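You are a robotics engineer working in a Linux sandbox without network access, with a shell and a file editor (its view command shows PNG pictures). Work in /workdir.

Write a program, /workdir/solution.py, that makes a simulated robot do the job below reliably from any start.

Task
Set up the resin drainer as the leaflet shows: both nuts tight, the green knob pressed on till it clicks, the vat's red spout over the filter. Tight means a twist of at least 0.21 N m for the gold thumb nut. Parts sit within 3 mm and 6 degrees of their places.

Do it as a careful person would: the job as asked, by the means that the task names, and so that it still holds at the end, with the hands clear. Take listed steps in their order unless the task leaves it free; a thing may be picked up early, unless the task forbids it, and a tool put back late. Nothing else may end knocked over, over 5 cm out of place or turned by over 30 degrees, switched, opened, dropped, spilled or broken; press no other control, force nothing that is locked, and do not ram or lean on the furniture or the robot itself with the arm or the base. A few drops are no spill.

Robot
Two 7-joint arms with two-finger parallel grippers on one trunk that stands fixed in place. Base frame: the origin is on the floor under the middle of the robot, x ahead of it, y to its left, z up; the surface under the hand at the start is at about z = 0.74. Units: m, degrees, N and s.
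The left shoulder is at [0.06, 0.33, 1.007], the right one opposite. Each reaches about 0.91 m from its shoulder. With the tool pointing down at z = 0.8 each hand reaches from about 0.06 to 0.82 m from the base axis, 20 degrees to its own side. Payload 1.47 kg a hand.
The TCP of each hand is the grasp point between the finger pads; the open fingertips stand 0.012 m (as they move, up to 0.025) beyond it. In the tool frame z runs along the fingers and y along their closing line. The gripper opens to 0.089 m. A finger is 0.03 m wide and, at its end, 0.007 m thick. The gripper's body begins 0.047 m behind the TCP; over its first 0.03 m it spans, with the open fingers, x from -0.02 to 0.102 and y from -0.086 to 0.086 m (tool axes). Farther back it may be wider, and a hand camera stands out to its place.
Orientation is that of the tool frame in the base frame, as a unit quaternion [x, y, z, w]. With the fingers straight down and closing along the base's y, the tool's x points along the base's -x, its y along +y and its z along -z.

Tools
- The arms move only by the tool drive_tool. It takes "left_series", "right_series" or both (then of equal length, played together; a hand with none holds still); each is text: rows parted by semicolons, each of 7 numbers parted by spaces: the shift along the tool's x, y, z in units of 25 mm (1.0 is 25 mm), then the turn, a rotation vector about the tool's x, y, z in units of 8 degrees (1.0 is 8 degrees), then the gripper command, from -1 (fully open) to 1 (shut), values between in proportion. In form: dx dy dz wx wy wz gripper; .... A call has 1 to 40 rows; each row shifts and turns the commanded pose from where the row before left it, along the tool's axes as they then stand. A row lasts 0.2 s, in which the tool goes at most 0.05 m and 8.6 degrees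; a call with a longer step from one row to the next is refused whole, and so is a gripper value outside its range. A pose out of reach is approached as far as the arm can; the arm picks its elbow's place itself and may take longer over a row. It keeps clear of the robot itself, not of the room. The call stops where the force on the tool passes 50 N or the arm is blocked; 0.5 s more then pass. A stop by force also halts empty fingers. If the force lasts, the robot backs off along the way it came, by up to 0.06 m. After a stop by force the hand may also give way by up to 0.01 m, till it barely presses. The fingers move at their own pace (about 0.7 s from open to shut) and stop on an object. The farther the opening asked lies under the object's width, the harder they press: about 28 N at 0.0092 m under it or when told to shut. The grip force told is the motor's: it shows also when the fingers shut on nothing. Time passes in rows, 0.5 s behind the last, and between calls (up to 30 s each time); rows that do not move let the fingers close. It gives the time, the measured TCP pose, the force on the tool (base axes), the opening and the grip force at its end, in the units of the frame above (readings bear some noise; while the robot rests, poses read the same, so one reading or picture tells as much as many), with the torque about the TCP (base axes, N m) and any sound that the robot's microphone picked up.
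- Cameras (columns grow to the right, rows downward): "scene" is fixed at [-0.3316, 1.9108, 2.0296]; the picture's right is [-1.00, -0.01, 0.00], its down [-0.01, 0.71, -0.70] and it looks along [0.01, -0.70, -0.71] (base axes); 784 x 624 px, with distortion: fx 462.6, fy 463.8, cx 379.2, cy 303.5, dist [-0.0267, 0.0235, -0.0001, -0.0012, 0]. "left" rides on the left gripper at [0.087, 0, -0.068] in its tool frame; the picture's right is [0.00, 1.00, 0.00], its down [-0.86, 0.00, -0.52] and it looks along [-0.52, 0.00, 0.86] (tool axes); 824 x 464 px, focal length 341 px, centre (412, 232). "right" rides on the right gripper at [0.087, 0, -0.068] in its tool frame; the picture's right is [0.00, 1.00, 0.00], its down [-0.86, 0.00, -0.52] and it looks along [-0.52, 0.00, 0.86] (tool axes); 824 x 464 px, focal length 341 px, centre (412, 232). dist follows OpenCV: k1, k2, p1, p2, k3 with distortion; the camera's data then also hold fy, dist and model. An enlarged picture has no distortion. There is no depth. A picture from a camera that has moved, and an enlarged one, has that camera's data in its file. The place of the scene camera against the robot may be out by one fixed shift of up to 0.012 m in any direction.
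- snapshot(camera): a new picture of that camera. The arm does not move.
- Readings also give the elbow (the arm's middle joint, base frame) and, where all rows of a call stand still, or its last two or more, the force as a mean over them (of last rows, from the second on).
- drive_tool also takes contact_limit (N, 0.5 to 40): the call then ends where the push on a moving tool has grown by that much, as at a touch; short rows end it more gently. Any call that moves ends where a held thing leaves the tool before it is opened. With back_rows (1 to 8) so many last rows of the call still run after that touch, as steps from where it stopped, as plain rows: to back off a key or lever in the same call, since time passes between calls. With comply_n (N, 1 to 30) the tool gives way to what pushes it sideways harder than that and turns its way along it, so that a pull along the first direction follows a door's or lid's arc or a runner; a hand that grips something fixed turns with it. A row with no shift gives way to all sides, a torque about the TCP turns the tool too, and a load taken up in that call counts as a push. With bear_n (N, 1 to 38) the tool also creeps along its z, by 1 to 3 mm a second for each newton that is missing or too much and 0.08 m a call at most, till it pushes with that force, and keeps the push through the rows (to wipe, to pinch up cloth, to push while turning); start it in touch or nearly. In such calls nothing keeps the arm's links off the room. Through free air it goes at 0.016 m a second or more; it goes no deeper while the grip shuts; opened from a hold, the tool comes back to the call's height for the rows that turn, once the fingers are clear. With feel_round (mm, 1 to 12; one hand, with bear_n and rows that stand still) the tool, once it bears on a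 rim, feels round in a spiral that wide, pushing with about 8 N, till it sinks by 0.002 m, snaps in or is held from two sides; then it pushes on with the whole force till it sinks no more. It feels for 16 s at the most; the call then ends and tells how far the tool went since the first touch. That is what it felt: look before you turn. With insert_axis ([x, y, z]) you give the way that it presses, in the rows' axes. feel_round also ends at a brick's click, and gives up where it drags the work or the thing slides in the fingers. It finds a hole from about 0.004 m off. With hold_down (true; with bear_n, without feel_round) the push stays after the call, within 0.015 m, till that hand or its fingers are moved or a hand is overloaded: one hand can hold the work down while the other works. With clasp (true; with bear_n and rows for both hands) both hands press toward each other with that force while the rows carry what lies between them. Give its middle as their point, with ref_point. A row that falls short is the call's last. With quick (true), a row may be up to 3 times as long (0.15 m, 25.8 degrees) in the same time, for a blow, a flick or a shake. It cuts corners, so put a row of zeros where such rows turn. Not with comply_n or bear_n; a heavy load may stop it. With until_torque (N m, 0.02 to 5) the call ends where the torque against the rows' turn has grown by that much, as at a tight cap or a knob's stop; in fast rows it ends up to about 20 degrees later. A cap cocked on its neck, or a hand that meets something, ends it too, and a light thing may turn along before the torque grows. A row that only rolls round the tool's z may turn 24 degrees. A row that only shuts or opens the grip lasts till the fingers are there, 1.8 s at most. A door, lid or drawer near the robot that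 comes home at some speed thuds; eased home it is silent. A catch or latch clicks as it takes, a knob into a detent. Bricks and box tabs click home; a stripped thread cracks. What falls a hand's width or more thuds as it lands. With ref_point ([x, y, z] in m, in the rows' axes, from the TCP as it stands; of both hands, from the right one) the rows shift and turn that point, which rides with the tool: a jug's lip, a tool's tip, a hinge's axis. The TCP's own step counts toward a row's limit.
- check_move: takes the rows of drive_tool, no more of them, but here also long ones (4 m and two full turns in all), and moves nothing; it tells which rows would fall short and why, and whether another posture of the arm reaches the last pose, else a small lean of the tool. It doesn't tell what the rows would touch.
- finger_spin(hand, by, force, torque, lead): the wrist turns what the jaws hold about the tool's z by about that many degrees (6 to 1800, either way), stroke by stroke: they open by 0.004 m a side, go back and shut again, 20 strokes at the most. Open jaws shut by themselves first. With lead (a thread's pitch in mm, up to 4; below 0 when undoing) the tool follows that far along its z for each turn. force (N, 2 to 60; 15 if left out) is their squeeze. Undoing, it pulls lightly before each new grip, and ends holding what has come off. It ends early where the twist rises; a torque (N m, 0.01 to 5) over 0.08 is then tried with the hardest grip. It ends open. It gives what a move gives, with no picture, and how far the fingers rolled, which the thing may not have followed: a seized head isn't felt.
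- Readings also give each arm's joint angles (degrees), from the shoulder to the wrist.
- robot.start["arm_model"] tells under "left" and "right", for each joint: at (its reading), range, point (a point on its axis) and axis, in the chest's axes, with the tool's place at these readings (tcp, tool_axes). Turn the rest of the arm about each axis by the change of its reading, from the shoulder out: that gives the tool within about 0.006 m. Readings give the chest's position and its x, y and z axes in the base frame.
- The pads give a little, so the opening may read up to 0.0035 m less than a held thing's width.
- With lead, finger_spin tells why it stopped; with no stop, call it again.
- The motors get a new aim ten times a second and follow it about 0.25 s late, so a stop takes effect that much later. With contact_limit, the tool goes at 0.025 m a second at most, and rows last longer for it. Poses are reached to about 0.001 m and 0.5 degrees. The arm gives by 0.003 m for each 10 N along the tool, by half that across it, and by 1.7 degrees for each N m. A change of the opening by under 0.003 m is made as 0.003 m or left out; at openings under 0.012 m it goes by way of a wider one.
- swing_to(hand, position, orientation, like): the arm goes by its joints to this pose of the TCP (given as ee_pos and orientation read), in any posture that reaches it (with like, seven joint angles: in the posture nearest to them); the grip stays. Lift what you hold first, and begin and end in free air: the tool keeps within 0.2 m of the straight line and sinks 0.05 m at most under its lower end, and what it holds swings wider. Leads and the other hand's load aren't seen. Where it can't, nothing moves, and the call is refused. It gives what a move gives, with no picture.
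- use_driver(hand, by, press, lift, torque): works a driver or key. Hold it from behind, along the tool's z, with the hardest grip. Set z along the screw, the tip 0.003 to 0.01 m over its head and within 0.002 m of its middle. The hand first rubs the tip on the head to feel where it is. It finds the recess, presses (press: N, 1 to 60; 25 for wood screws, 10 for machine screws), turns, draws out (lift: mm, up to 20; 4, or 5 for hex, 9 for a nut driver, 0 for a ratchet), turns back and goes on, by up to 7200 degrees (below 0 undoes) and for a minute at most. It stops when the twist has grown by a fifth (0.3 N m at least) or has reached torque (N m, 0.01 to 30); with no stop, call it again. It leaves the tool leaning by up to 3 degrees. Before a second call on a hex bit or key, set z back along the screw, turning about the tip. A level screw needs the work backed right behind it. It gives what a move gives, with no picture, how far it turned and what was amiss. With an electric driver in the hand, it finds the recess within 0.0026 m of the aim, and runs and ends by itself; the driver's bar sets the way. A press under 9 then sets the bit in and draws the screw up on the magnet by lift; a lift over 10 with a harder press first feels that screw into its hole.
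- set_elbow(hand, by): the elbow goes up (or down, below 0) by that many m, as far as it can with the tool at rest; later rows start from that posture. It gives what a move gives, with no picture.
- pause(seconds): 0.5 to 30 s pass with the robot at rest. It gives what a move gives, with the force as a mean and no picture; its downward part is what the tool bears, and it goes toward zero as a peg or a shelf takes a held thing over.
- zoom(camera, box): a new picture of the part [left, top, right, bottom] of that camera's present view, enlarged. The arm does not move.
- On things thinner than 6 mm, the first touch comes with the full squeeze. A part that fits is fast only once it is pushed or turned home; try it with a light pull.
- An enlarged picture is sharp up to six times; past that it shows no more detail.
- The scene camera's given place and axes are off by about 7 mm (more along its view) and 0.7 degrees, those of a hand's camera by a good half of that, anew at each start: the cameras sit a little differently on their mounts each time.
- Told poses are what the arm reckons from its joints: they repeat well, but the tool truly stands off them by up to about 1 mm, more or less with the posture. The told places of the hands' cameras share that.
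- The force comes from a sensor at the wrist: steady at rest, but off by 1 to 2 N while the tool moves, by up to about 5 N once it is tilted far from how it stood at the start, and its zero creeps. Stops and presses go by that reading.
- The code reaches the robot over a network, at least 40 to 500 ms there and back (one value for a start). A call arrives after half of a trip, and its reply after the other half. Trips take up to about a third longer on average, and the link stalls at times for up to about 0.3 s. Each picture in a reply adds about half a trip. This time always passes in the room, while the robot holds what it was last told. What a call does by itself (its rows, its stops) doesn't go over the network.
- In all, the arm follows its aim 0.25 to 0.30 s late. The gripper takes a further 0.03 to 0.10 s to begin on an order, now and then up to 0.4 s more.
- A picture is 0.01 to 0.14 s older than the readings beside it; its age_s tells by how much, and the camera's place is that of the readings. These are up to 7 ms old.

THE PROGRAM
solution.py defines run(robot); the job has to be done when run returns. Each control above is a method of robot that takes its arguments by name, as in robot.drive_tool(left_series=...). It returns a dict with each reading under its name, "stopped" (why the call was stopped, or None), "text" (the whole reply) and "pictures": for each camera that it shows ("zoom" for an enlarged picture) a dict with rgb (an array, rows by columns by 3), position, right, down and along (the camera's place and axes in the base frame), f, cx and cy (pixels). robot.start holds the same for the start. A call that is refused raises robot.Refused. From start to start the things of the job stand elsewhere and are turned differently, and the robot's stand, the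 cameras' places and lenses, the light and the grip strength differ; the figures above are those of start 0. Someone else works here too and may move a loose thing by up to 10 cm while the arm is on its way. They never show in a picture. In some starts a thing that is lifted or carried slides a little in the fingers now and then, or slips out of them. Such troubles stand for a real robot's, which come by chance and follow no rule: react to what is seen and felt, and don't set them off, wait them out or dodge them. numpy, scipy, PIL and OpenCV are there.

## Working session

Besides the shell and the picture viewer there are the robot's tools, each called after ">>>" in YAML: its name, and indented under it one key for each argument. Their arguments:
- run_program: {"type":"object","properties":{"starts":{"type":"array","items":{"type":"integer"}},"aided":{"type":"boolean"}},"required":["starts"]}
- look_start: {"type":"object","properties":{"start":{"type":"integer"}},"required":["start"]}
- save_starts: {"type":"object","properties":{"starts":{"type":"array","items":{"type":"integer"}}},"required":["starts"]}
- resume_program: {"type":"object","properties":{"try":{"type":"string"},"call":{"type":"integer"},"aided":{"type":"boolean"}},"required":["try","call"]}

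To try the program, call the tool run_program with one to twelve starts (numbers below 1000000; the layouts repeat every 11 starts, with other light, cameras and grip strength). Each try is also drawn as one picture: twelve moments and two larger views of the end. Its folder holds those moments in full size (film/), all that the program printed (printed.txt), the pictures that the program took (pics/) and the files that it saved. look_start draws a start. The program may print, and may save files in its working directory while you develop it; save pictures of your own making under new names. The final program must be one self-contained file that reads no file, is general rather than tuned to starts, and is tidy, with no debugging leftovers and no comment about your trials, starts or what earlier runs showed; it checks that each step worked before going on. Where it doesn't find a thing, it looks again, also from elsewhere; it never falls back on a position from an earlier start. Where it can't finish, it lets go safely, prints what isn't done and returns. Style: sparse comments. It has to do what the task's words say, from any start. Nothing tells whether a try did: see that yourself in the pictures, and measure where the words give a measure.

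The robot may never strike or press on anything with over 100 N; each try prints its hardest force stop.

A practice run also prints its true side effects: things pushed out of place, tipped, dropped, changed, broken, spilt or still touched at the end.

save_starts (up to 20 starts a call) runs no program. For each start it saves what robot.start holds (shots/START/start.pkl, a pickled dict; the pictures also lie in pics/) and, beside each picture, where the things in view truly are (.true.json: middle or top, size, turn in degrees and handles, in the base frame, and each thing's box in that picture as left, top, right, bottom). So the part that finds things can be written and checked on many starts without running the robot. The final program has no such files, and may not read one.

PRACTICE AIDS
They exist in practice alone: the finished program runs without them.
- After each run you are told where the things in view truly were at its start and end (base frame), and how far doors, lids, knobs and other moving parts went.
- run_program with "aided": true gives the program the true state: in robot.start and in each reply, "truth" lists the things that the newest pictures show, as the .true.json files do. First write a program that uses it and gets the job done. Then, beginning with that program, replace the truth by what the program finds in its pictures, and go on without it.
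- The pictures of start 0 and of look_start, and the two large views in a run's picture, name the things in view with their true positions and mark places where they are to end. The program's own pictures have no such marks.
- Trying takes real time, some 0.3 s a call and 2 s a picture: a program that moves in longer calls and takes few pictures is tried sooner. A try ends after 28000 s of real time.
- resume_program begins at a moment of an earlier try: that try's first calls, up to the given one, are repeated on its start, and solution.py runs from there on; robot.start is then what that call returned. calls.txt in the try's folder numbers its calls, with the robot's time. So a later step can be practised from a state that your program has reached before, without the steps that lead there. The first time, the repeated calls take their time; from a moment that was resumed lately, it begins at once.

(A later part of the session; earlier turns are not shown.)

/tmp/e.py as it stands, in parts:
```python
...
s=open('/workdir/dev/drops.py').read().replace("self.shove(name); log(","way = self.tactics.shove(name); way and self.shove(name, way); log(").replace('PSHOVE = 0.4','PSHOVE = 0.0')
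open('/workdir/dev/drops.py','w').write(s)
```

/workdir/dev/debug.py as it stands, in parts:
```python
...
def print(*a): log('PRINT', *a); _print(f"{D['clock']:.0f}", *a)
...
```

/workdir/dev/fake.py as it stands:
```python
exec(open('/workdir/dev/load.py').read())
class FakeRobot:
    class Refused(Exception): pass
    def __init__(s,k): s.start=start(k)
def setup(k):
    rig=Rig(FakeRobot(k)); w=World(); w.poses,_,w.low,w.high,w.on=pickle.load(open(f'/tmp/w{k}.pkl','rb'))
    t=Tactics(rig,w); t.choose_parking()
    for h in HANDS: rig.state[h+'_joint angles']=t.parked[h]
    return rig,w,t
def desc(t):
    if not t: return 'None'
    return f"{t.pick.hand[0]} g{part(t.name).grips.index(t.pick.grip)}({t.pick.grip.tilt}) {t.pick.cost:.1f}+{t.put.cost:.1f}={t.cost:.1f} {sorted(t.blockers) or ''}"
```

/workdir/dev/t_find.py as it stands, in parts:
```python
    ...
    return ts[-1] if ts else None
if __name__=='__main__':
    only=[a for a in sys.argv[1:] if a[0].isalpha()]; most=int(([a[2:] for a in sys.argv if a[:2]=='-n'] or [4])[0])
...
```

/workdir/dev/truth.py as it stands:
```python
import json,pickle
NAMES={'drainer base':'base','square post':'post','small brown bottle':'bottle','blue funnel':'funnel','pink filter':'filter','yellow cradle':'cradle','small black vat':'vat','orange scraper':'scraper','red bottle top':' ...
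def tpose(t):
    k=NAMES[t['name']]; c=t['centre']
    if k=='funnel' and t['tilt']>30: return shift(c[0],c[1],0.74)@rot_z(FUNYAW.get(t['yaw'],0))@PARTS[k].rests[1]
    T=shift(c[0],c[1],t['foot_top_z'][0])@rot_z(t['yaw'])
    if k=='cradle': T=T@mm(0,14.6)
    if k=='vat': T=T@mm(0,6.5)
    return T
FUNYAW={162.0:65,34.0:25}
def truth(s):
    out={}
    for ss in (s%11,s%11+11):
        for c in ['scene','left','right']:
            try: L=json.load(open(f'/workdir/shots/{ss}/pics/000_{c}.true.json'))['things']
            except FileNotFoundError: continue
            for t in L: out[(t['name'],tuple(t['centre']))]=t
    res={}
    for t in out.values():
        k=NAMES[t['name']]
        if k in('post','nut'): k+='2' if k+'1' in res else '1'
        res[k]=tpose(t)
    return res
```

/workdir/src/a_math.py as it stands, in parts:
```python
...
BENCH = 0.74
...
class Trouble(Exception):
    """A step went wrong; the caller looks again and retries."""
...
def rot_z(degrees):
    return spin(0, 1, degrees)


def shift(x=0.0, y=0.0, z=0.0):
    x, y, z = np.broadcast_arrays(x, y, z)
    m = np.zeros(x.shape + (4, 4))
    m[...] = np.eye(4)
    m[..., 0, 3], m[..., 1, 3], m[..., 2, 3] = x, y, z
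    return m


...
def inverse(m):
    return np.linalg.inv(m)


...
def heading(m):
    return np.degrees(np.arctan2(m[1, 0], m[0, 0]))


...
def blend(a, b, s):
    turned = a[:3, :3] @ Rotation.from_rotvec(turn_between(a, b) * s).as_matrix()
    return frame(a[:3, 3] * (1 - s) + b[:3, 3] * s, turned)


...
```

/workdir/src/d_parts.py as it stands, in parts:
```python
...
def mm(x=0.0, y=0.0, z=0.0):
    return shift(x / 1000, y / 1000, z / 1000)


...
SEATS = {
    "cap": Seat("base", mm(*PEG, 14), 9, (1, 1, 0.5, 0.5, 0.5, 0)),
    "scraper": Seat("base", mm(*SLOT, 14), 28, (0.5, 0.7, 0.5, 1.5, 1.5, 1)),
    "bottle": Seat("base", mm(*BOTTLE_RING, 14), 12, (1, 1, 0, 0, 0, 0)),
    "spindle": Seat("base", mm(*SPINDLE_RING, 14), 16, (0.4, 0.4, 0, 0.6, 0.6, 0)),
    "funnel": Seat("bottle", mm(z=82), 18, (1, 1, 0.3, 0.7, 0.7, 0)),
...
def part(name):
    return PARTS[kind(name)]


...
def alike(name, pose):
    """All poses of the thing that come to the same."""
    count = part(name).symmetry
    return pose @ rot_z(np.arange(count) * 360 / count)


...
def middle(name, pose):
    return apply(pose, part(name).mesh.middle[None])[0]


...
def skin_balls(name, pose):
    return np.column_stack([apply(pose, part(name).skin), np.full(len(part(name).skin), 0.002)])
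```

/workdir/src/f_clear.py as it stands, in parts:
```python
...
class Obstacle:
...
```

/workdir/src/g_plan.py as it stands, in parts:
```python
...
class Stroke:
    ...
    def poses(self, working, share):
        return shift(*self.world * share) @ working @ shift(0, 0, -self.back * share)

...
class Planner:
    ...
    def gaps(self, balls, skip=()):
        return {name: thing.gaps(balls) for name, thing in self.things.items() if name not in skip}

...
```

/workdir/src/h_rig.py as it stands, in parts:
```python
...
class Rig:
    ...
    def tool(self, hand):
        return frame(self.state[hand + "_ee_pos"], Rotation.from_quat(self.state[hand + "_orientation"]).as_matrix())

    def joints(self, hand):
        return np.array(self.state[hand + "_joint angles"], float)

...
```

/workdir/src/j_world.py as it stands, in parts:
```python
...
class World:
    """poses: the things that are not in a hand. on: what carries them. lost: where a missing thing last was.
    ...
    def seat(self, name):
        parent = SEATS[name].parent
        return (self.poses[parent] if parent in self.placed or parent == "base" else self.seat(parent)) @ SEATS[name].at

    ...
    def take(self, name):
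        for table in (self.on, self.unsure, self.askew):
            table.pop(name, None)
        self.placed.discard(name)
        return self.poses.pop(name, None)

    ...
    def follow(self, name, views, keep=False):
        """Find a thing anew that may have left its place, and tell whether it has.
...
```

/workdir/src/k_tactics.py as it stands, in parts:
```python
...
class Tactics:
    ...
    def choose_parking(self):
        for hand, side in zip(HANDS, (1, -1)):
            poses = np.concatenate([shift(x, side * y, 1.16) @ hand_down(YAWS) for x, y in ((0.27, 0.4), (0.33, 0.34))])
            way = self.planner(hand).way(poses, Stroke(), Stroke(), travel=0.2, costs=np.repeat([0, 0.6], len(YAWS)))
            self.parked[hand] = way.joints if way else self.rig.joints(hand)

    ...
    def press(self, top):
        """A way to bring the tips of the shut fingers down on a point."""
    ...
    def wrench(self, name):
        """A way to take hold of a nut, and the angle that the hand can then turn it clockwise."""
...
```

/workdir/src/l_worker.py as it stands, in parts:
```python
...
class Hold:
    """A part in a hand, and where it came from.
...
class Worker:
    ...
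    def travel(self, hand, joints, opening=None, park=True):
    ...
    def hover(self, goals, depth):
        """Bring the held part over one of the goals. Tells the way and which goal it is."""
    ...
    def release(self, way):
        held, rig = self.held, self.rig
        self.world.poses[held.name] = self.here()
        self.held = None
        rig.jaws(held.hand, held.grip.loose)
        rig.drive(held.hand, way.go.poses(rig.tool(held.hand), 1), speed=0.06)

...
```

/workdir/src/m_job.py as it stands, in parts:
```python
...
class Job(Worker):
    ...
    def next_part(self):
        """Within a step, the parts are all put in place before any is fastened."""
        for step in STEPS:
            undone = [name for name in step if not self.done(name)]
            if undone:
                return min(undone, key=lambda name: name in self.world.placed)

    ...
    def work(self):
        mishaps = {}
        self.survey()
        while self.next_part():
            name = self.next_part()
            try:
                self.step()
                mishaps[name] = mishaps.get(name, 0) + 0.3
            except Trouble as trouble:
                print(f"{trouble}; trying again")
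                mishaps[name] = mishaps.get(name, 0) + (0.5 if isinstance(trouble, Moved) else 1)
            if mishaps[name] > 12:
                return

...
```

```bash
cd /workdir && cat src/g_plan.py; python3 -c "import sys; print(sys.version)"; python3 -m pyflakes --version; python3 -m pylint --version
```

```text
# ---------------------------------------------------------------- planning

HOME = np.array([15.0, -25.0, 0.0, 120.0, 0.0, 80.0, 0.0])


class Stroke:
    """A straight move to or from a working pose, with the jaws' opening and what they hold or lie round."""

    def __init__(self, world=(0, 0, 0), back=0.0, opening=WIDEST, load=None, around=None, cost=0.0):
        self.world, self.back, self.opening = np.array(world, float), back, opening
        self.load, self.around, self.cost = load, around, cost

    def poses(self, working, share):
        return shift(*self.world * share) @ working @ shift(0, 0, -self.back * share)

    def shares(self, step):
        return np.linspace(0, 1, int((np.linalg.norm(self.world) + self.back) / step) + 2)


class Way:
    """How one hand comes to a working pose and leaves it."""

    def __init__(self, hand, index, pose, come, go, joints, cost, blockers):
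        self.hand, self.index, self.pose, self.come, self.go = hand, index, pose, come, go
        self.joints, self.cost, self.blockers = joints, cost, blockers
        self.grip = None


class Planner:
    """Plans for one hand among the things as they stand now."""

    def __init__(self, rig, hand, room, poses, mate=None):
        self.hand, self.chain, self.now = hand, rig.chain[hand], rig.joints(hand)
        self.things = {name: Obstacle(part(name).solids, pose) for name, pose in poses.items()}
        self.things["room"] = Obstacle(room)
        self.trunk = trunk(rig.chain.values())
        self.mate = rig.balls(other(hand), mate, 3)

    def gaps(self, balls, skip=()):
        return {name: thing.gaps(balls) for name, thing in self.things.items() if name not in skip}

    def touching(self, name, pose, within):
        return [known for known, gap in self.gaps(skin_balls(name, pose)[None], [name]).items() if gap[0] < within]

    def own_gap(self, arm, hand):
        """Gap of an arm and its hand to the rest of the robot."""
        both = np.concatenate([arm[:, 1:], hand], 1)
        return np.minimum.reduce([self.trunk.gaps(both), ball_gaps(both, self.mate) - 0.02,
                                  ball_gaps(hand, arm[:, :5])])

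    def hand_gaps(self, poses, stroke, work, touched):
        """Gaps of the gripper and its load along a stroke; the fingers may reach round the work."""
        along = np.stack([stroke.poses(poses, share) for share in stroke.shares(0.012)], 1)
        balls = gripper_balls(stroke.opening)
        gaps = self.gaps(carried(along, balls).reshape(len(poses), -1, 4), [work])
        if stroke.load is not None:
            swept = carried(along[:, ::2], stroke.load).reshape(len(poses), -1, 4)
            for name, gap in self.gaps(swept, ["room", work, *touched]).items():
                gaps[name] = np.minimum(gaps[name], gap)
        elif stroke.around:
            slim = balls * [1, 1, 1, 0.5] + [0, 0, 0, 0.0035]
            local = carried(stroke.around.pose @ inverse(poses)[:, None] @ along, slim)
            gaps[work] = Obstacle(part(work).solids).gaps(local.reshape(len(poses), -1, 4))
        return gaps

    def posture_cost(self, q, travel):
        elbow = self.chain.links(q)[1][:, 2, 3] - self.chain.shoulder[2]
        return (np.maximum(0, 30 - self.chain.room(q)) / 25 + np.maximum(0, 55 - q[:, 3]) / 30
                + np.maximum(0, 0.1 - elbow) * 4 + np.abs(q - HOME)[:, :6].sum(1) / 700
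                + travel * np.abs(q - self.now).max(1) / 250)

    def way(self, poses, come, go, work=None, touched=(), movable=(), travel=1.0, costs=0.0):
        """The best way to one of the poses, or None. Things in movable may stand in it, at a price."""
        def price(gaps):
            total = np.zeros(len(next(iter(gaps.values()))))
            for name, gap in gaps.items():
                total += np.where(gap < 0, 4.0 if name in movable else np.inf, 0)
            near = [gap for name, gap in gaps.items() if name not in ("room", work, *touched)]
            return total + np.clip(1 - np.min(near, axis=0, initial=1) / 0.015, 0, 1)

        index = np.flatnonzero(np.linalg.norm(poses[:, :3, 3] - self.chain.shoulder, axis=1) < 0.91)
        if not len(index):
            return None
        inward, outward = (self.hand_gaps(poses[index], stroke, work, touched) for stroke in (come, go))
        gaps = {name: np.minimum(inward.get(name, 1), outward.get(name, 1)) for name in {*inward, *outward}}
        cost = price(gaps) + (np.zeros(len(poses)) + costs)[index]
        free = np.flatnonzero(np.isfinite(cost))
        if not len(free):
            return None
        k, q = self.chain.solve(poses[index[free]], step=7.0, margin=10.0)
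        k = free[k]
        cost = cost[k] + self.posture_cost(q, travel)
        order = np.argsort(cost)
        for batch in np.split(order, [40, 200, 800, 2400])[:4]:
            if not len(batch):
                break
            working, total = poses[index[k[batch]]], cost[batch]
            arms, ends, sound = [], [], np.ones(len(batch), bool)
            for stroke in (come, go):
                at = q[batch]
                for share in stroke.shares(0.03):
                    at, left = self.chain.follow(at, stroke.poses(working, share), 3 if share else 0)
                    links = self.chain.links(at)
                    arms.append(arm_balls(links))
                    sound &= (left < 5e-4) & (self.chain.room(at) > 8) & (at[:, 3] > 29)
                    sound &= self.own_gap(arms[-1], carried(links[3], gripper_balls(stroke.opening)[:14])) > 0.005
                ends.append(at)
            arm_gaps = {name: gap - 0.004 for name, gap in self.gaps(np.concatenate(arms, 1)).items()}
            total = np.where(sound, total + price(arm_gaps), np.inf)
            best = total.argmin()
            if np.isfinite(total[best]):
                j = k[batch[best]]
                blockers = {name for name in movable if name in gaps and min(gaps[name][j], arm_gaps[name][best]) < 0}
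                return Way(self.hand, index[j], working[best], come, go, ends[0][best],
                           total[best] + come.cost + go.cost, blockers)
        return None

    def sweep(self, centre, grip, work):
        """The way to where the hand can turn a gripped thing farthest clockwise about the upright, and that angle."""
        step, stroke = 7.5, Stroke(back=0.05, opening=grip.loose, around=grip)
        poses = centre @ rot_z(-np.arange(0, 360, step)) @ grip.pose
        free = np.min(list(self.hand_gaps(poses, stroke, work, ()).values()), axis=0) > -0.0005
        k, q = self.chain.solve(poses, step=7.0, margin=13.0)
        k, q = k[free[k]], q[free[k]]
        alive, at, sweeps = np.arange(len(k)), q.copy(), np.zeros(len(k))
        for count in range(45):
            index, left = (k[alive] + count) % len(poses), 0.0
            if grip.tilt:
                at, left = self.chain.follow(at, poses[index], 2)
            else:
                at[:, 6] += step * self.chain.sign[6] * (count > 0)
            sound = free[index] & (left < 5e-4) & (self.chain.room(at) > 12) & (at[:, 3] > 36)
            if count % 3 == 0 and sound.any():
                links = self.chain.links(at)
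                sound &= self.own_gap(arm_balls(links), carried(links[3], gripper_balls(grip.loose)[:14])) > 0.005
                sound &= np.min(list(self.gaps(arm_balls(links)).values()), axis=0) > 0.004
            alive, at = alive[sound], at[sound]
            sweeps[alive] = count * step
            if not len(alive):
                break
        if not len(k) or sweeps.max() < 40:
            return None, 0
        cost = self.posture_cost(q, 0.5)
        for j in np.argsort(cost + 300 / np.maximum(sweeps, 1))[:20]:
            at, left = q[j:j + 1], 0.0
            for share in stroke.shares(0.02):
                at, left = self.chain.follow(at, stroke.poses(poses[k[j:j + 1]], share), 3)
            if left[0] < 5e-4 and self.chain.room(at[0]) > 8 and sweeps[j] >= 40:
                return Way(self.hand, k[j], poses[k[j]], stroke, stroke, at[0], cost[j], set()), sweeps[j]
        return None, 0

    def clearance(self, q, opening, load):
        """Least gap of the whole arm at each posture, with room for the load to slide down."""
        links = self.chain.links(q)
        arm, hand = arm_balls(links), carried(links[3], gripper_balls(opening))
        if load is not None:
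            hand = np.concatenate([hand, carried(links[3], load[::2]), carried(mm(z=-25) @ links[3], load[1::2])], 1)
        own = self.own_gap(arm, np.concatenate([hand[:, :14], hand[:, 14::6]], 1))
        return np.minimum(np.min(list(self.gaps(np.concatenate([arm, hand], 1)).values()), axis=0), own + 0.02)

    def route(self, goal, opening, load):
        """Postures that lead to goal along free straight lines in joint space, or None."""
        ends = np.array([self.now, goal])
        end_tools, end_gaps = self.chain.tool(ends), self.clearance(ends, opening, load)

        def free(a, b, ample=0.028):
            q = a + (b - a) * np.linspace(0, 1, int(np.linalg.norm(b - a) / 1.2) + 2)[:, None]
            for some in (q[::8], q):
                tools = self.chain.tool(some)[:, :3, 3]
                away = np.linalg.norm(tools[:, None] - end_tools[:, :3, 3], axis=2)
                needed = np.minimum(ample, (np.minimum(end_gaps, 0.012) - 0.002 + 5.4 * ample * away).min(1))
                if (self.clearance(some, opening, load) < needed).any():
                    return False
            return True

        rng, nodes, known = np.random.default_rng(0), ends, {}
        for level in range(7):
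            if level:
                more = self.detours(ends, end_tools, level, rng)
                nodes = np.concatenate([nodes, more[self.clearance(more, opening, load) > 0.028]])
            length = np.abs(nodes[:, None] - nodes).max(2) + 0.3 * np.linalg.norm(nodes[:, None] - nodes, axis=2) + 45
            for _ in range(40):
                for (i, j), good in known.items():
                    length[i, j] = length[j, i] = length[i, j] if good else np.inf
                before = dijkstra(length, indices=1, return_predecessors=True)[1]
                if before[0] < 0:
                    break
                path = [0]
                while path[-1] != 1:
                    path.append(before[path[-1]])
                for leg in zip(path, path[1:]):
                    if leg not in known:
                        known[leg] = free(*nodes[list(leg)])
                    if not known[leg]:
                        break
                else:
                    return nodes[path[1:]]
        for ample in (0.028, 0.014):
            path = self.wander(ends, functools.partial(free, ample=ample), rng)
            if path:
                return path
        return None

    def wander(self, ends, free, rng):
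        """A route out of a narrow place: a tree of free moves grows from each end till the two meet."""
        trees = [[[end]] for end in ends]

        def grow(tree, aim):
            branch = min(tree, key=lambda path: np.abs(path[-1] - aim).sum())
            for step in np.linspace(branch[-1], aim, int(np.linalg.norm(aim - branch[-1]) / 12) + 2)[1:]:
                if self.chain.room(step) < 6 or step[3] < 29 or not free(branch[-1], step):
                    break
                branch = branch + [step]
                tree.append(branch)
            return branch

        for count in range(700):
            side = int(len(trees[0]) > len(trees[1])) if count % 4 else count // 4 % 2
            mine = grow(trees[side], trees[side][rng.integers(len(trees[side]))][-1] + rng.normal(0, 20, 7))
            theirs = grow(trees[1 - side], mine[-1]) if len(mine) > 1 else None
            if theirs and np.allclose(mine[-1], theirs[-1]):
                path, short = (mine + theirs[-2::-1])[::1 - 2 * side], []
                while len(path) > 1:
                    path = path[next(k for k in range(len(path) - 1, 0, -1) if k == 1 or free(path[0], path[k])):]
                    short.append(path[0])
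                return short

    def detours(self, ends, tools, level, rng):
        """Postures to go by: the ends raised and drawn in, then more and more scattered ones."""
        share = rng.random((12 * level, 1))
        q = np.concatenate([np.repeat(ends, 8, axis=0), ends[0] * (1 - share) + ends[1] * share])
        q[16:] += rng.normal(0, 8 * (level - 1), q[16:].shape)
        start = self.chain.tool(q)
        inward = unit((self.chain.shoulder - start[:, :3, 3]) * [1, 1, 0])
        step = inward * rng.uniform(0, 0.07 * level, (len(q), 1)) + Z * rng.uniform(0.03, 0.2, (len(q), 1))
        step[16:, 2] = np.maximum(0, BENCH + rng.uniform(0.25, 0.5, len(q) - 16) - start[16:, 2, 3])
        for share in np.linspace(0.25, 1, 4):
            q = self.chain.follow(q, shift(*step.T * share) @ start, 2)[0]
        return q[(self.chain.room(q) > 10) & (q[:, 3] > 35)]
3.13.15 (main, Aug  5 2026, 12:25:43) [GCC 15.3.0]
python3.13: No module named pyflakes
python3.13: No module named pylint
```

```bash
cd /workdir && ls -lt dev | head -50 && cat dev/t_base.py && cat dev/load.py
```

```text
total 208
-rw-r--r-- 1 agent agent 2099 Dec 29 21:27 drops.py
-rw-r--r-- 1 agent agent 7480 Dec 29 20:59 resume.py
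-rw-r--r-- 1 agent agent 1415 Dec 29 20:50 t_base.py
-rw-r--r-- 1 agent agent 9288 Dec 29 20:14 debug.py
-rw-r--r-- 1 agent agent 3208 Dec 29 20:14 t_find.py
-rw-r--r-- 1 agent agent 1509 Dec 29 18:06 mkresume.py
-rw-r--r-- 1 agent agent  791 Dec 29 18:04 t_route.py
-rw-r--r-- 1 agent agent 1738 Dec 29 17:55 t_cal.py
-rw-r--r-- 1 agent agent 1964 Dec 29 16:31 t_lying.py
-rw-r--r-- 1 agent agent  969 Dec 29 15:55 t_refit.py
-rw-r--r-- 1 agent agent  890 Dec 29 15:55 t_slid.py
-rw-r--r-- 1 agent agent 2735 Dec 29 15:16 t_held.py
-rw-r--r-- 1 agent agent  750 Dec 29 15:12 t_confirm.py
-rw-r--r-- 1 agent agent  922 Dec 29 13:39 t_stuck.py
-rw-r--r-- 1 agent agent  782 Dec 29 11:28 t_heights.py
-rw-r--r-- 1 agent agent 7129 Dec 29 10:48 t_sim.py
-rw-r--r-- 1 agent agent 1485 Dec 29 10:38 lg.py
-rw-r--r-- 1 agent agent 2110 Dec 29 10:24 t_sl.py
-rw-r--r-- 1 agent agent  803 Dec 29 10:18 t_slides.py
-rw-r--r-- 1 agent agent 4613 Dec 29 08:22 load.py
-rw-r--r-- 1 agent agent 1338 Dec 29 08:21 t_hue.py
-rw-r--r-- 1 agent agent 4513 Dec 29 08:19 shape2.py
-rw-r--r-- 1 agent agent  562 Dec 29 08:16 t_held0.py
-rw-r--r-- 1 agent agent  164 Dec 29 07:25 ed.py
-rw-r--r-- 1 agent agent 3483 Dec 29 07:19 t_dry.py
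-rw-r--r-- 1 agent agent  708 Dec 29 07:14 t_wrench.py
-rw-r--r-- 1 agent agent  521 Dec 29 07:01 t_plan.py
-rw-r--r-- 1 agent agent  584 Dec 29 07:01 fake.py
-rw-r--r-- 1 agent agent  938 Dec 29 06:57 t_survey.py
-rw-r--r-- 1 agent agent 1021 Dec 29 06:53 plan_view.py
-rw-r--r-- 1 agent agent 4696 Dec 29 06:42 shapefit.py
-rw-r--r-- 1 agent agent 5074 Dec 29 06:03 exp0.py
-rw-r--r-- 1 agent agent 2544 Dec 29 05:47 s0.py
-rw-r--r-- 1 agent agent  227 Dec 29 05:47 build.py
-rw-r--r-- 1 agent agent 1185 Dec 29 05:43 truth.py
-rw-r--r-- 1 agent agent 7641 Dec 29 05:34 S.pkl
-rw-r--r-- 1 agent agent 4896 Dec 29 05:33 bundle.py
-rw-r--r-- 1 agent agent 3473 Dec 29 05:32 shapes_p.py
-rw-r--r-- 1 agent agent 1258 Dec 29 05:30 rect.py
-rw-r--r-- 1 agent agent 1723 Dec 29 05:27 kin0.py
-rw-r--r-- 1 agent agent  693 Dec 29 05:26 mont.py
-rw-r--r-- 1 agent agent 1340 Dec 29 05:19 lib0.py
# t_base.py RUN VIEW NAME N: parts dropped at random places of the base: what does make_room do?
exec(open('/workdir/dev/t_find.py').read().split("if __name__")[0])
run,k,name,N=sys.argv[1],int(sys.argv[2]),sys.argv[3],int(sys.argv[4])
M=rmeta(run); rng=np.random.default_rng(int(sys.argv[5]) if sys.argv[5:] else 1)
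class R: pass
r=R(); r.start=start(0); n=0
while n<N:
    J=Job(r); J.world=J.tactics.world=w=world_of(M[k],name); T=J.tactics; T.choose_parking(); J.fast={'knob'}&w.placed; out=[]
    xy=rng.uniform([-135,-75],[135,75]) if n or sys.argv[5:] else (49,-57); rest=rng.integers(len(part(name).rests)) if n else 2
    pose=w.poses['base']@mm(*xy,14.2)@rot_z(rng.uniform(0,360))@part(name).rests[rest]
    if min(T.planner('left').gaps(skin_balls(name,pose)[None]*[1,1,1,0],['room']).values())[0]<0: continue
    n+=1; w.poses[name]=pose; t0=time.process_time(); loc=inverse(w.poses['base'])[:3,:3]
    def shove(nm,s): out.append(f"shove{s.hand[0]}{(loc@s.go.world*1000)[:2].round()}"); w.poses[name]=shift(*s.go.world*0.85)@w.poses[name]
    def aside(nm,fixed): out.append('-'+nm); w.take(nm)
    J.shove,J.set_aside=shove,aside
    for step in range(11):
        if T.reachable(name,w.poses,w.loose()): out.append('grip'); break
        c=len(out); J.make_room(name,())
        if len(out)==c: out.append('STUCK'); break
    print(np.round(xy),rest,*out,f'{time.process_time()-t0:.0f}s',flush=True)
import glob,sys,pickle,time
for _f in sorted(glob.glob('/workdir/src/[a-y]_*.py')): exec(compile(open(_f).read(),_f,'exec'))
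np.set_printoptions(precision=3,suppress=True,linewidth=170)
def savei(n,im): cv2.imwrite(n,np.ascontiguousarray(im[...,::-1]))
def start(s): return pickle.load(open(f'/workdir/shots/{s}/start.pkl','rb'))
exec(open('/workdir/dev/truth.py').read())
L0={h:Lens() for h in HANDS}
def lview(f,lens=None):
    d=pickle.load(open(f,'rb')); t=d['told']
    if lens is None:
        lens=Lens(); lens.mount=d['mount']; lens.green=d.get('green',np.log(np.array([95,125,100.])).astype('f4'))
    v=View(dict(rgb=d['rgb'],position=t[:3,3],right=t[:3,0],down=t[:3,1],along=t[:3,2],f=d['f'],cx=d['centre'][0]+.5,cy=d['centre'][1]+.5),lens,d['tool'],d['opening'],d.get('arm',np.zeros((0,4)))); v.hand=d['hand']; v.opening=d['opening']
    return v
def overlay(v,bodies,box=None,k=3,gain=1.4):
    box=box or (0,0,824,464); im=cv2.resize(np.clip(v.rgb[box[1]:box[3],box[0]:box[2]]*gain,0,255).astype('u1'),None,fx=k,fy=k,interpolation=cv2.INTER_CUBIC)
    for i,(m,p) in enumerate(bodies):
        o=Outline(v,m,p,bodies[:i]+bodies[i+1:],150)
        for u in (v.project(apply(p,o.local))[0]-box[:2]+.5)*k-.5: cv2.circle(im,(int(round(u[0])),int(round(u[1]))),1 if k>1.2 else 0,(255,255,0) if i%2 else (0,255,255),-1)
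    return im
def tposes(L):
    res={}
    for t in L:
        k=NAMES[t['name']]
        if k in('post','nut'): k+='2' if k+'1' in res else '1'
        res[k]=tpose(t)
    return res
def survey(s,run='011'):
    d=pickle.load(open(f'/workdir/runs/{run}_start{s}/survey.pkl','rb')); lens={h:Lens() for h in HANDS}; vs=[]; seen={}
    for v in d['views']:
        h=v['hand']; st=v['state']
        vs.append(View(v['pic'],lens[h],frame(st[h+'_ee_pos'],Rotation.from_quat(st[h+'_orientation']).as_matrix()),st[h+'_opening'],armb(d['start'],st,other(h)))); vs[-1].hand=h
        for t in st.get('truth',[]): seen[(t['name'],tuple(np.round(np.array(t['centre'])*50)))]=t
    return vs,tposes(seen.values())
CC=dict(bench=(0,90,0),blue=(0,0,255),lime=(120,255,0),pink=(255,100,255),red=(255,0,0),orange=(255,128,0),yellow=(255,255,0),wood=(170,120,70),grey=(128,128,128))
def classes(v):
    im=sum(v.colour([n])[...,None]*np.array(c) for n,c in CC.items())
    k=v.colour(['black'])[...,None]; w=v.colour(['white'])[...,None]
    return (im*(1-k)*(1-w)+255*w).astype('u1')

def armb(s0,st,h):
    chest=frame(s0["chest position"], np.array(s0["chest axes"]).T); links=Chain(s0['arm_model'][h],chest).links(st[h+'_joint angles'])
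    return np.concatenate([arm_balls(links),carried(links[3],gripper_balls(WIDEST))])

def rview(run,k):
    """view k of a run like '013_4'; .d holds the state after it was used"""
    folder=f"/workdir/runs/{run.replace('_','_start')}"; f=glob.glob(f'{folder}/v{k:03d}.pkl')
    if not f: return None
    d=pickle.load(open(f[0],'rb')); t=d['told']
    allp=sorted((x for x in glob.glob(f"{folder}/pics/*.png") if 'scene' not in x),key=lambda x:(int(x.split('/')[-1].split('_')[0]),x)); g=[allp[k-1]]
    assert np.abs(np.array(json.load(open(g[0][:-3]+'json'))['position'])-t[:3,3]).max()<5e-4,(run,k)
    lens=Lens(); lens.mount=d['mount']; lens.green=d['green']
    v=View(dict(rgb=cv2.imread(g[0])[...,::-1].copy(),position=t[:3,3],right=t[:3,0],down=t[:3,1],along=t[:3,2],f=d['f'],cx=d['centre'][0]+.5,cy=d['centre'][1]+.5),lens,d['tool'],d['opening'],d['arm'])
    v.hand,v.opening,v.d,v.k,v.run=d['hand'],d['opening'],d,k,run; v.zoomed=d['f']>360
    return v
def rmeta(run):
    return {int(f[-7:-4]):pickle.load(open(f,'rb')) for f in sorted(glob.glob(f"/workdir/runs/{run.replace('_','_start')}/v*.pkl"))}
def true_of(d,name,near):
    ts=[t for t in d['truth'] if NAMES.get(t['name'])==kind(name)]
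    return min(ts,key=lambda t:np.linalg.norm(np.array(t['centre'])-near)) if ts else None
def rsurvey(run,n=9):
    folder=f"/workdir/runs/{run.replace('_','_start')}"; lens={h:Lens() for h in HANDS}; vs=[]
    allp=sorted((x for x in glob.glob(f"{folder}/pics/*.png") if 'scene' not in x),key=lambda x:(int(x.split('/')[-1].split('_')[0]),x))
    M=rmeta(run); n=min(M)-1
    mount={d['hand']:inverse(d['tool'])@d['told'] for d in M.values()}
    for f in allp[:n]:
        j=json.load(open(f[:-3]+'json')); h=f.split('_')[-1][:-4]; pic=dict(j,rgb=cv2.imread(f)[...,::-1].copy())
        cam=frame(j['position'],np.column_stack([j['right'],j['down'],j['along']])); tool=cam@inverse(mount[h]); tool[:3,:3]=Rotation.from_matrix(tool[:3,:3]).as_matrix()
        v=View(pic,lens[h],tool,WIDEST,np.zeros((0,4))); v.hand=h; vs.append(v)
    return vs
```

```bash
cd /workdir && cat dev/t_sim.py; cat dev/ed.py
```

```text
# crude stand-in robot (kinematics + flat renderer) to exercise code paths:  t_sim.py LAYOUT [event ...]  event = drop:part[:rest] | move:part | slide:part
exec(open('/workdir/dev/fake.py').read())
import os,shutil
K=int(sys.argv[1]); EV=[e.split(':') for e in sys.argv[2:]]; out=f'/tmp/sim{K}'; shutil.rmtree(out,ignore_errors=True); os.makedirs(out); os.chdir(out)
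COL=dict(base=(75,72,78),block=(200,160,115),scraper=(235,110,40),cap=(220,60,55),spindle=(180,135,90),bottle=(50,32,22),funnel=(50,110,220),roll=(225,220,215),knob=(110,200,50),filter=(235,110,165),post=(150,140,125),cradle=(215,170,30),nut=(200,140,45),vat=(40,38,40),leaflet=(225,222,215))
class Sim(FakeRobot):
    def __init__(s,k):
        s.start=start(k); s.st={a:b for a,b in s.start.items() if a!='pictures'}; r=Rig(s); s.chain=r.chain; s.rng=np.random.default_rng(k)
        s.P=pickle.load(open(f'/tmp/w{k}.pkl','rb'))[0]; s.held=None; s.turn={}; s.cams={}
        for h in HANDS:
            p=s.start['pictures'][h]; s.cams[h]=inverse(r.tool(h))@frame(p['position'],np.column_stack([p['right'],p['down'],p['along']])); s.set(h,r.joints(h))
        s.start=dict(s.st,pictures={h:s.render(h) for h in HANDS})
    def T(s,h): return s.chain[h].tool(np.array(s.st[h+'_joint angles']))
    def set(s,h,q):
        T=s.chain[h].tool(q); s.st.update({h+'_joint angles':q.tolist(),h+'_ee_pos':T[:3,3].tolist(),h+'_orientation':Rotation.from_matrix(T[:3,:3]).as_quat().tolist()})
        if s.held and s.held[0]==h: s.P[s.held[1]]=T@s.held[2]
    def render(s,h,box=(0,0,824,464)):
        C=s.T(h)@s.cams[h]; k=824/(box[2]-box[0]); f=341*k; c=np.array([412-box[0],232-box[1]])*k; W,H=824,464
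        u,v=np.meshgrid((np.arange(W)+.5-c[0])/f,(np.arange(H)+.5-c[1])/f); ray=np.stack([u,v,u*0+1],-1)@C[:3,:3].T
        zb=np.where(ray[...,2]<-.01,(BENCH-C[2,3])/ray[...,2],9).astype('f4'); p=C[:3,3]+ray*zb[...,None]
        im=np.where(((p[...,0]>.21)&(p[...,0]<1.005)&(p[...,1]>-.66)&(p[...,1]<.8))[...,None],[100,135,108],[120,100,75]).astype('f4')
        B=[(part("pinched roll" if n=="roll" and s.held and s.held[1]==n else n).mesh,P,COL[kind(n)]) for n,P in s.P.items()]+[(finger_mesh(s.st[h+'_opening']),s.T(h),(25,25,25))]
        if 'vat' in s.P: B.append((Mesh(brick(28.2,13,14,18.1,(0,-76.6))),s.P['vat'],(220,50,40)))
        for m,P,col in B:
            L=inverse(C)@P; t=apply(L,m.triangles.reshape(-1,3)).reshape(-1,3,3); n=m.normals@L[:3,:3].T; sh=.78+.22*(m.normals@P[:3,:3].T@unit(np.array([.5,.3,.8])))
            ok=(t[:,:,2].min(1)>.01)&((n*t[:,0]).sum(1)<0); uv=t[...,:2]/np.maximum(t[...,2:],1e-3)*f+c-.5
            ok&=(uv.max(1)>0).all(1)&(uv.min(1)<[W,H]).all(1)
            for i in np.flatnonzero(ok):
                x0,y0=np.maximum(np.floor(uv[i].min(0)),0).astype(int); x1,y1=np.minimum(np.ceil(uv[i].max(0))+1,[W,H]).astype(int)
                M=np.column_stack([uv[i],np.ones(3)])
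                if abs(np.linalg.det(M))<1e-4: continue
                M=np.linalg.inv(M); w=np.arange(x0,x1)[None,:,None]*M[0]+np.arange(y0,y1)[:,None,None]*M[1]+M[2]; z=1/np.maximum(w@(1/t[i,:,2]),1e-6)
                hit=(w.min(2)>=-1e-6)&(z<zb[y0:y1,x0:x1]); zb[y0:y1,x0:x1][hit]=z[hit]; im[y0:y1,x0:x1][hit]=np.array(col)*sh[i]
        im=np.clip(cv2.GaussianBlur(im,(0,0),.7)+s.rng.normal(0,1.2,im.shape),0,255).astype('u1')
        return dict(rgb=im,position=C[:3,3],right=C[:3,0],down=C[:3,1],along=C[:3,2],f=f,cx=c[0],cy=c[1])
    def snapshot(s,camera): return dict(s.st,stopped=None,pictures={camera:s.render(camera)})
    def zoom(s,camera,box): return dict(s.st,stopped=None,pictures={'zoom':s.render(camera,box)})
    def free(s,n,near,rest):
        for _ in range(500):
            P=shift(*near[:2]+s.rng.uniform(-.08,.08,2),BENCH)@rot_z(s.rng.uniform(0,360))@part(n).rests[rest]
            if min(Obstacle(part(o).solids,Q).gaps(skin_balls(n,P)[None])[0] for o,Q in s.P.items() if o!=n)>.015: return P
        return s.free(n,near+s.rng.uniform(-.1,.1,3),rest)
    def swing_to(s,hand,position,orientation,like):
        s.set(hand,np.array(like)); s.st['clock']+=3
        for e in list(EV):
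            if e[0]=='drop' and s.held and kind(s.held[1])==e[1]: n=s.held[1]; s.held=None; s.P[n]=s.free(n,s.P[n][:3,3],int(e[2]) if e[2:] else 0); s.st[hand+'_opening']=s.ask; EV.remove(e)
            if e[0]=='slide' and s.held and kind(s.held[1])==e[1]: s.held[2]=inverse(s.T(hand))@mm(z=-24)@s.T(hand)@s.held[2]; s.set(hand,np.array(like)); EV.remove(e)
            if e[0]=='move' and not s.held and e[1] in s.P and np.linalg.norm(s.P[e[1]][:3,3]-position)<.16: s.P[e[1]]=s.free(e[1],s.P[e[1]][:3,3],0); EV.remove(e)
        return dict(s.st,stopped=None)
    def floor(s,n,P):
        w=World(); w.poses=s.P
        for m in [m for m in SEATS if kind(m)==kind(n)]:
            S=w.seat(m)
            if np.linalg.norm((P-S)[:2,3])<.01: return S[2,3]+(THREAD*(kind(n)=='nut')+.0015*(n=='vat') if np.linalg.norm((P-S)[:2,3])<.002+.004*(n=='vat') else SEATS[m].depth)
        return P[2,3]-apply(P,part(n).mesh.points)[:,2].min()+BENCH
    def drive_tool(s,**k):
        h='left' if 'left_series' in k else 'right'; rows=np.array([r.split() for r in k[h+'_series'].split(';')],float); assert len(rows)<=40
        q=np.array(s.st[h+'_joint angles']); T=s.T(h); stop=heard=None; mz=0; n=s.held and s.held[0]==h and s.held[1]
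        for r in rows:
            v=np.r_[r[:3]*.025,np.radians(r[3:6]*8)]; roll=abs(r[3:5]).max()<1e-4 and abs(r[5])>0
            assert np.linalg.norm(v[:3])<=.05 and np.linalg.norm(r[3:6])*8<=(24 if roll else 8.6)
            N=T@twist(v)
            if n and 'contact_limit' in k and N[2,3]<T[2,3]:
                P=N@s.held[2]; fl=s.floor(n,P)
                if P[2,3]<fl: N=shift(0,0,min(fl-P[2,3],T[2,3]-N[2,3]))@N; stop='touch'
            if not n and k.get('contact_limit',0)>15: heard='snap'*(k['contact_limit']>20); N=T; stop='touch'
            if roll: q[6]+=r[5]*8*s.chain[h].sign[6]
            q=s.chain[h].follow(q[None],N[None])[0][0]
            if n and kind(n)=='nut' and 'until_torque' in k: s.turn[n]=s.turn.get(n,0)+np.linalg.norm(r[3:6])*8; stop='torque' if s.turn[n]>2200 else None
            T=N; s.st['clock']+=.2; s.set(h,q)
            if stop: break
        if n and s.turn.get(n,0)>2200 and not stop and abs(rows[0,3:6]).max()>0: mz=s.st[h+'_moment'][2]+.1
        if n and kind(n)=='nut' and abs(rows[0,:6]).max()==0 and rows[0,6]>0.5: mz=s.st[h+'_moment'][2]
        s.st[h+'_moment']=[0,0,mz]; s.ask=w=(1-rows[-1,6])/2*WIDEST; s.st['clock']+=1
        if n and w>s.held[3]: s.held=n=None
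        elif not s.held and w<s.st[h+'_opening']-.003:
            for m,P in s.P.items():
                p=apply(inverse(T)@P,part(m).mesh.scatter(4000)[0]); p=p[(abs(p[:,0])<.015)&(p[:,2]<fingertip(.02)-.002)&(p[:,2]>-.02)&(abs(p[:,1])<s.st[h+'_opening']/2)]
                if len(p)>3 and np.ptp(p[:,1])>w: s.held=[h,m,shift(0,-(p[:,1].max()+p[:,1].min())/2,0)@inverse(T)@P,np.ptp(p[:,1])]; n=m; s.set(h,q)
        s.st[h+'_opening']=s.held[3] if n else w; return dict(s.st,stopped=stop,heard=heard)
r=Sim(K); exec(open('/workdir/dev/debug.py').read()); run(r)
def sub(f,a,b,n=1):
    import glob
    f=glob.glob(f'/workdir/src/{f}_*.py')[0]; s=open(f).read(); assert s.count(a)>=1,(f,a); open(f,'w').write(s.replace(a,b,n))
```

```bash
cd /workdir && cat dev/t_dry.py dev/fake.py; ls /tmp/w*.pkl | head -20
```

```text
# kinematic dry run: no vision, no physics beyond seats
exec(open('/workdir/dev/fake.py').read())
import os; os.makedirs('/tmp/dry',exist_ok=True)
class Dry(FakeRobot):
    def __init__(s,k):
        s.start=start(k); s.st={a:b for a,b in s.start.items() if a!='pictures'}; s.n=0; s.turn={}
        r=Rig(s); s.chain=r.chain; s.minroom=99
        for h in HANDS: s.set(h,r.joints(h))
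    def set(s,h,q):
        T=s.chain[h].tool(q); s.st.update({h+'_joint angles':q.tolist(),h+'_ee_pos':T[:3,3].tolist(),h+'_orientation':Rotation.from_matrix(T[:3,:3]).as_quat().tolist()}); s.minroom=min(s.minroom,s.chain[h].room(q))
    def swing_to(s,hand,position,orientation,like): s.set(hand,np.array(like)); s.st['clock']+=3; return dict(s.st,stopped=None)
    def drive_tool(s,**k):
        h='left' if 'left_series' in k else 'right'; rows=np.array([r.split() for r in k[h+'_series'].split(';')],float); assert len(rows)<=40
        q=np.array(s.st[h+'_joint angles']); T=s.chain[h].tool(q); j=s.job; stop=None; heard=None; mz=0
        for r in rows:
            v=np.r_[r[:3]*.025,np.radians(r[3:6]*8)]; roll=abs(r[3:5]).max()<1e-4 and abs(r[5])>0
            assert np.linalg.norm(v[:3])<=.05 and np.linalg.norm(r[3:6])*8<=(24 if roll else 8.6)
            N=T@twist(v)
            if j.held and 'contact_limit' in k and N[2,3]<T[2,3]:
                n=j.held.name; P=N@j.held.pose; floor=s.floor(n,P)
                if P[2,3]<floor: N=shift(0,0,floor-P[2,3])@N; stop='touch'
            if not j.held and k.get('contact_limit',0)==26: heard='snap'
            if roll: q[6]+=r[5]*8*s.chain[h].sign[6]
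            q,left=s.chain[h].follow(q[None],N[None]); q=q[0]; assert left[0]<.002,left
            if 'until_torque' in k: s.turn[j.next_part()]=s.turn.get(j.next_part(),0)+np.linalg.norm(r[3:6])*8
            if s.turn.get(j.next_part(),0)>2200 and 'until_torque' in k: stop='torque'
            T=N; s.st['clock']+=.2; s.set(h,q)
            if stop: break
        if s.turn.get(j.next_part(),0)>2200 and not stop and abs(rows[0,3:6]).max()>0: mz=s.st[h+'_moment'][2]+.1
        s.st[h+'_moment']=[0,0,mz]
        w=(1-rows[-1,6])/2*WIDEST; s.st['clock']+=1
        s.st[h+'_opening']=max(w,s.width(h,T)); return dict(s.st,stopped=stop,heard=heard)
    def floor(s,n,P):
        w=s.job.world
        if np.linalg.norm((P-w.seat(n))[:2,3])<.01 and all(u in w.placed or u=='base' for u in w.under(n)): return w.entry(n)[2,3]
        return P[2,3]-apply(P,part(n).mesh.points)[:,2].min()+BENCH
    def width(s,h,T):
        j=s.job
        if j.held and j.held.hand==h: return j.held.grip.width
        g=getattr(j,'gw',None)
        return g[1] if g and np.linalg.norm(g[0]-T[:3,3])<.025 else 0
class V: pass
def survey_(self):
    w=self.world; w.poses,_,w.low,w.high,w.on=pickle.load(open(f'/tmp/w{K}.pkl','rb')); self.tactics.choose_parking(); self.rig.robot.job=self
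Worker.survey=survey_; Worker.look=lambda *a,**k:None; Worker.picture=lambda *a,**k:None; World.refit=lambda *a,**k:True
_reach=Worker.reach
def reach(self,name,way): self.gw=(way.pose[:3,3],way.grip.width); return _reach(self,name,way)
Worker.reach=reach
_fetch=Job.fetch
def fetch(self,t,*a):
    if t.cost>4 or a: print('   ',t.name,desc(t),t.goal[:2,3].round(2),flush=True)
    return _fetch(self,t,*a)
Job.fetch=fetch
for K in map(int,sys.argv[1:]):
    t0=time.time(); r=Dry(K); print('==',K); run(r); print('   clock',round(r.st['clock']),'cpu',round(time.time()-t0),'room',round(r.minroom),flush=True)
exec(open('/workdir/dev/load.py').read())
class FakeRobot:
    class Refused(Exception): pass
    def __init__(s,k): s.start=start(k)
def setup(k):
    rig=Rig(FakeRobot(k)); w=World(); w.poses,_,w.low,w.high,w.on=pickle.load(open(f'/tmp/w{k}.pkl','rb'))
    t=Tactics(rig,w); t.choose_parking()
    for h in HANDS: rig.state[h+'_joint angles']=t.parked[h]
    return rig,w,t
def desc(t):
    if not t: return 'None'
    return f"{t.pick.hand[0]} g{part(t.name).grips.index(t.pick.grip)}({t.pick.grip.tilt}) {t.pick.cost:.1f}+{t.put.cost:.1f}={t.cost:.1f} {sorted(t.blockers) or ''}"
/tmp/w0.pkl
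/tmp/w1.pkl
/tmp/w10.pkl
/tmp/w2.pkl
/tmp/w3.pkl
/tmp/w4.pkl
/tmp/w5.pkl
/tmp/w6.pkl
/tmp/w7.pkl
/tmp/w8.pkl
/tmp/w9.pkl
```

```bash
cd /workdir && cat > dev/t_layouts.py <<'EOF'
# planning-only run on random layouts:  t_layouts.py SEED...
exec(open('/workdir/dev/fake.py').read())
W=[pickle.load(open(f'/tmp/w{k}.pkl','rb')) for k in range(11)]
SH=np.array([[.06,.33],[.06,-.33]])
def layout(seed):
    rng=np.random.default_rng(seed); P0,_,low,high,on=W[seed%11]; on={k:v for k,v in on.items() if v}
    P={n:P0[n] for n in ('leaflet','block','post1','post2','scraper')}
    def ok(n,p,gap):
        b=skin_balls(n,p)
        if b[:,0].max()>high[0]-.02 or b[:,0].min()<low[0]+.03 or b[:,1].min()<low[1]+.04 or b[:,1].max()>high[1]-.01: return False
        b=b*[1,1,0,1]+[0,0,BENCH+.008,0]
        return all(Obstacle(part(o).solids,q).gaps(b[None])[0]>gap for o,q in P.items())
    for n in ('base','cradle','vat','bottle','roll','spindle','funnel','filter','cap','knob','nut1','nut2'):
        for t in range(20000):
            ref=W[rng.integers(11)][0][n]; xy=middle(n,ref)[:2]+rng.normal(0,.04 if n=='base' else .07,2)
            if n=='base' and not (.44<xy[0]<.70 and -.2<xy[1]<.12): continue
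            if np.linalg.norm(SH-xy,axis=1).min()>(.95 if n=='vat' else .875) or xy[0]<.36: continue
            p=shift(*xy,0)@rot_z(rng.uniform(0,360))@shift(*-middle(n,ref)[:2],0)@ref
            if ok(n,p,.03 if n in('base','cradle','vat') else .02): P[n]=p; break
        else: return layout(seed+1100)
    return P,low,high,on
class DRig(Rig):
    def set(s,h,q):
        T=s.chain[h].tool(q); s.state.update({h+'_joint angles':q.tolist(),h+'_ee_pos':T[:3,3].tolist(),h+'_orientation':Rotation.from_matrix(T[:3,:3]).as_quat().tolist()})
    def swing(s,h,q): s.set(h,np.array(q))
    def jaws(s,h,w): s.asked[h]=s.state[h+'_opening']=w
    def drive(s,h,*goals,**k):
        q=s.joints(h)
        for g in goals:
            a=s.chain[h].tool(q)
            for t in np.linspace(0,1,8)[1:]: q=s.chain[h].follow(q[None],blend(a,g,t)[None])[0][0]
        s.set(h,q); return dict(stopped=None)
class Dry(Job):
    def __init__(s,seed):
        s.rig,s.world,s.held=DRig(FakeRobot(seed%11)),World(),None; s.tactics=Tactics(s.rig,s.world); s.sweeps,s.vain=0,{}
        s.fast,s.stranded,s.checked=set(),set(),{}; s.seed=seed; s.out=[]
    def survey(s):
        w=s.world; w.poses,w.low,w.high,w.on=layout(s.seed); s.first=dict(w.poses); s.tactics.choose_parking()
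    def feel(s): pass
    def look(s,*a,**k): pass
    def inspect(s): pass
    def search(s,n): s.world.poses[n]=s.world.lost.pop(n)
    def pick(s,n,way):
        s.travel(way.hand,way.joints,way.come.opening); s.rig.drive(way.hand,way.pose); s.rig.jaws(way.hand,way.grip.width)
        c=s.world.on.get(n); o=s.world.take(n); s.held=Hold(n,way.hand,way.grip,inverse(way.grip.pose),way.grip.width,o,c); s.rig.drive(way.hand,way.go.poses(way.pose,1))
        if way.cost>5: s.out.append(f'{n}:{way.cost:.0f}')
    def down(s,goals,depth):
        way=s.hover(goals,depth); s.rig.drive(s.held.hand,way.pose); n=s.held.name; s.release(way); s.world.poses[n]=goals[way.index]; return n
    def set_down(s,goals,depth=0.): n=s.down(goals,depth); s.world.on[n]=None; s.out.append('~'+n)
    def insert(s):
        n=s.held.name; s.held.tries+=1; s.down(alike(n,s.world.seat(n)),SEATS[n].depth); s.world.placed.add(n); s.world.on[n]=SEATS[n].parent
    def shove(s,n,way): s.out.append('shove '+n); s.world.poses[n]=shift(*way.go.world*.85)@s.world.poses[n]
    def press_knob(s):
        way=s.tactics.press(s.world.poses['knob']@mm(z=19))
        if not way: raise Trouble('PRESS')
        s.travel(way.hand,way.joints,0.); s.fast.add('knob')
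    def screw(s,n):
        way,sw=s.tactics.wrench(n)
        if not way: raise Trouble('WRENCH')
        s.travel(way.hand,way.joints,way.come.opening); s.fast.add(n)
        if sw<90: s.out.append(f'sweep{sw:.0f}')
if __name__=='__main__':
  _p=print
  for seed in range(int(sys.argv[1]),int(sys.argv[2])):
    J=Dry(seed); t0=time.process_time(); print=lambda *a:J.out.append('!'+str(a[0]).replace('; trying again',''))
    J.work(); b=J.first['base']; o=[f'{k}' + (f'x{n}' if (n:=len(list(g)))>1 else '') for k,g in itertools.groupby(J.out)]
    _p(seed,'FAIL '+J.next_part() if J.next_part() else 'ok',b[:2,3].round(2),round(heading(b)),f'{time.process_time()-t0:.0f}s',*o[:14],flush=True)
EOF
export OMP_NUM_THREADS=1; (timeout 560 python3 dev/t_layouts.py 0 30 > /tmp/l0.txt 2>&1 & timeout 560 python3 dev/t_layouts.py 30 60 > /tmp/l1.txt 2>&1; wait); cat /tmp/l0.txt /tmp/l1.txt | cut -c1-220
```

```text
0 ok [ 0.46 -0.05] -9 9s
1 FAIL vat [ 0.68 -0.11] 57 79s ~roll ~post1 !the vat can't be taken as it liesx10
2 ok [ 0.45 -0.1 ] 18 9s
3 ok [ 0.56 -0.05] -14 11s ~bottle
4 ok [0.56 0.01] 1 13s ~post2
5 ok [ 0.51 -0.07] 74 18s ~post1 ~vat
6 ok [ 0.62 -0.01] 121 10s
7 ok [0.63 0.03] 19 13s
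8 ok [ 0.47 -0.11] -44 11s
9 ok [ 0.51 -0.1 ] -66 13s
10 ok [ 0.49 -0.19] -121 10s
11 ok [ 0.64 -0.13] -114 28s ~roll ~vat
12 ok [ 0.56 -0.04] 10 18s ~vat
13 ok [ 0.47 -0.03] -35 18s ~vat
14 ok [ 0.52 -0.18] 59 15s ~bottle cap:7
15 ok [ 0.58 -0.08] -130 18s ~post1
16 ok [ 0.51 -0.  ] -59 11s
17 ok [ 0.53 -0.18] -42 13s ~funnel
18 FAIL vat [ 0.55 -0.03] 143 77s !the vat can't be taken as it lies shove vat !the vat can't be taken as it liesx9
19 ok [ 0.49 -0.13] -27 33s ~vat
20 ok [ 0.5  -0.07] 108 15s ~roll funnel:6
21 ok [ 0.53 -0.1 ] 45 11s
22 ok [0.5  0.04] -60 14s ~post2
23 ok [ 0.58 -0.14] 44 18s ~vat
24 ok [0.56 0.04] 168 10s
25 ok [ 0.66 -0.08] -92 17s funnel:6 ~vat
26 ok [ 0.57 -0.14] -102 21s scraper:5 ~scraper
30 ok [ 0.53 -0.13] -23 11s
31 ok [ 0.5  -0.07] 3 9s
32 ok [ 0.5  -0.08] 101 13s ~post1
33 ok [ 0.44 -0.06] 76 8s
34 ok [ 0.48 -0.05] -19 9s
35 ok [ 0.53 -0.03] 176 11s funnel:5
36 ok [ 0.47 -0.12] 36 23s ~vat
37 ok [ 0.6  -0.03] -36 19s ~post1 ~funnel
38 ok [0.55 0.  ] -171 10s
39 ok [0.61 0.01] 100 19s ~roll ~vat
40 ok [ 0.48 -0.2 ] -4 11s
41 ok [ 0.48 -0.09] -48 14s ~spindle
42 ok [ 0.51 -0.16] -13 21s ~post2 ~vat
43 ok [0.68 0.03] -148 26s ~cradle sweep45
44 FAIL vat [ 0.57 -0.04] -40 64s !the vat can't be taken as it liesx10
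45 ok [ 0.48 -0.14] 51 19s ~vat
46 ok [ 0.5  -0.13] 15 19s ~bottle ~post2 ~post1 cap:5
47 ok [ 0.46 -0.19] -103 15s ~post2 cap:5
48 ok [0.55 0.02] 71 17s ~funnel ~roll
49 ok [ 0.64 -0.02] 55 17s ~vat
50 ok [ 0.5  -0.13] 175 14s
51 ok [ 0.59 -0.05] -80 16s ~bottle ~post2
52 ok [ 0.44 -0.07] 91 11s knob:6
53 ok [ 0.49 -0.12] 161 24s ~vat
54 ok [0.46 0.02] -140 9s
55 ok [ 0.47 -0.08] 146 10s
56 ok [ 0.53 -0.13] 175 26s ~vat
57 ok [ 0.57 -0.04] 126 10s
58 ok [ 0.47 -0.04] -14 9s
```

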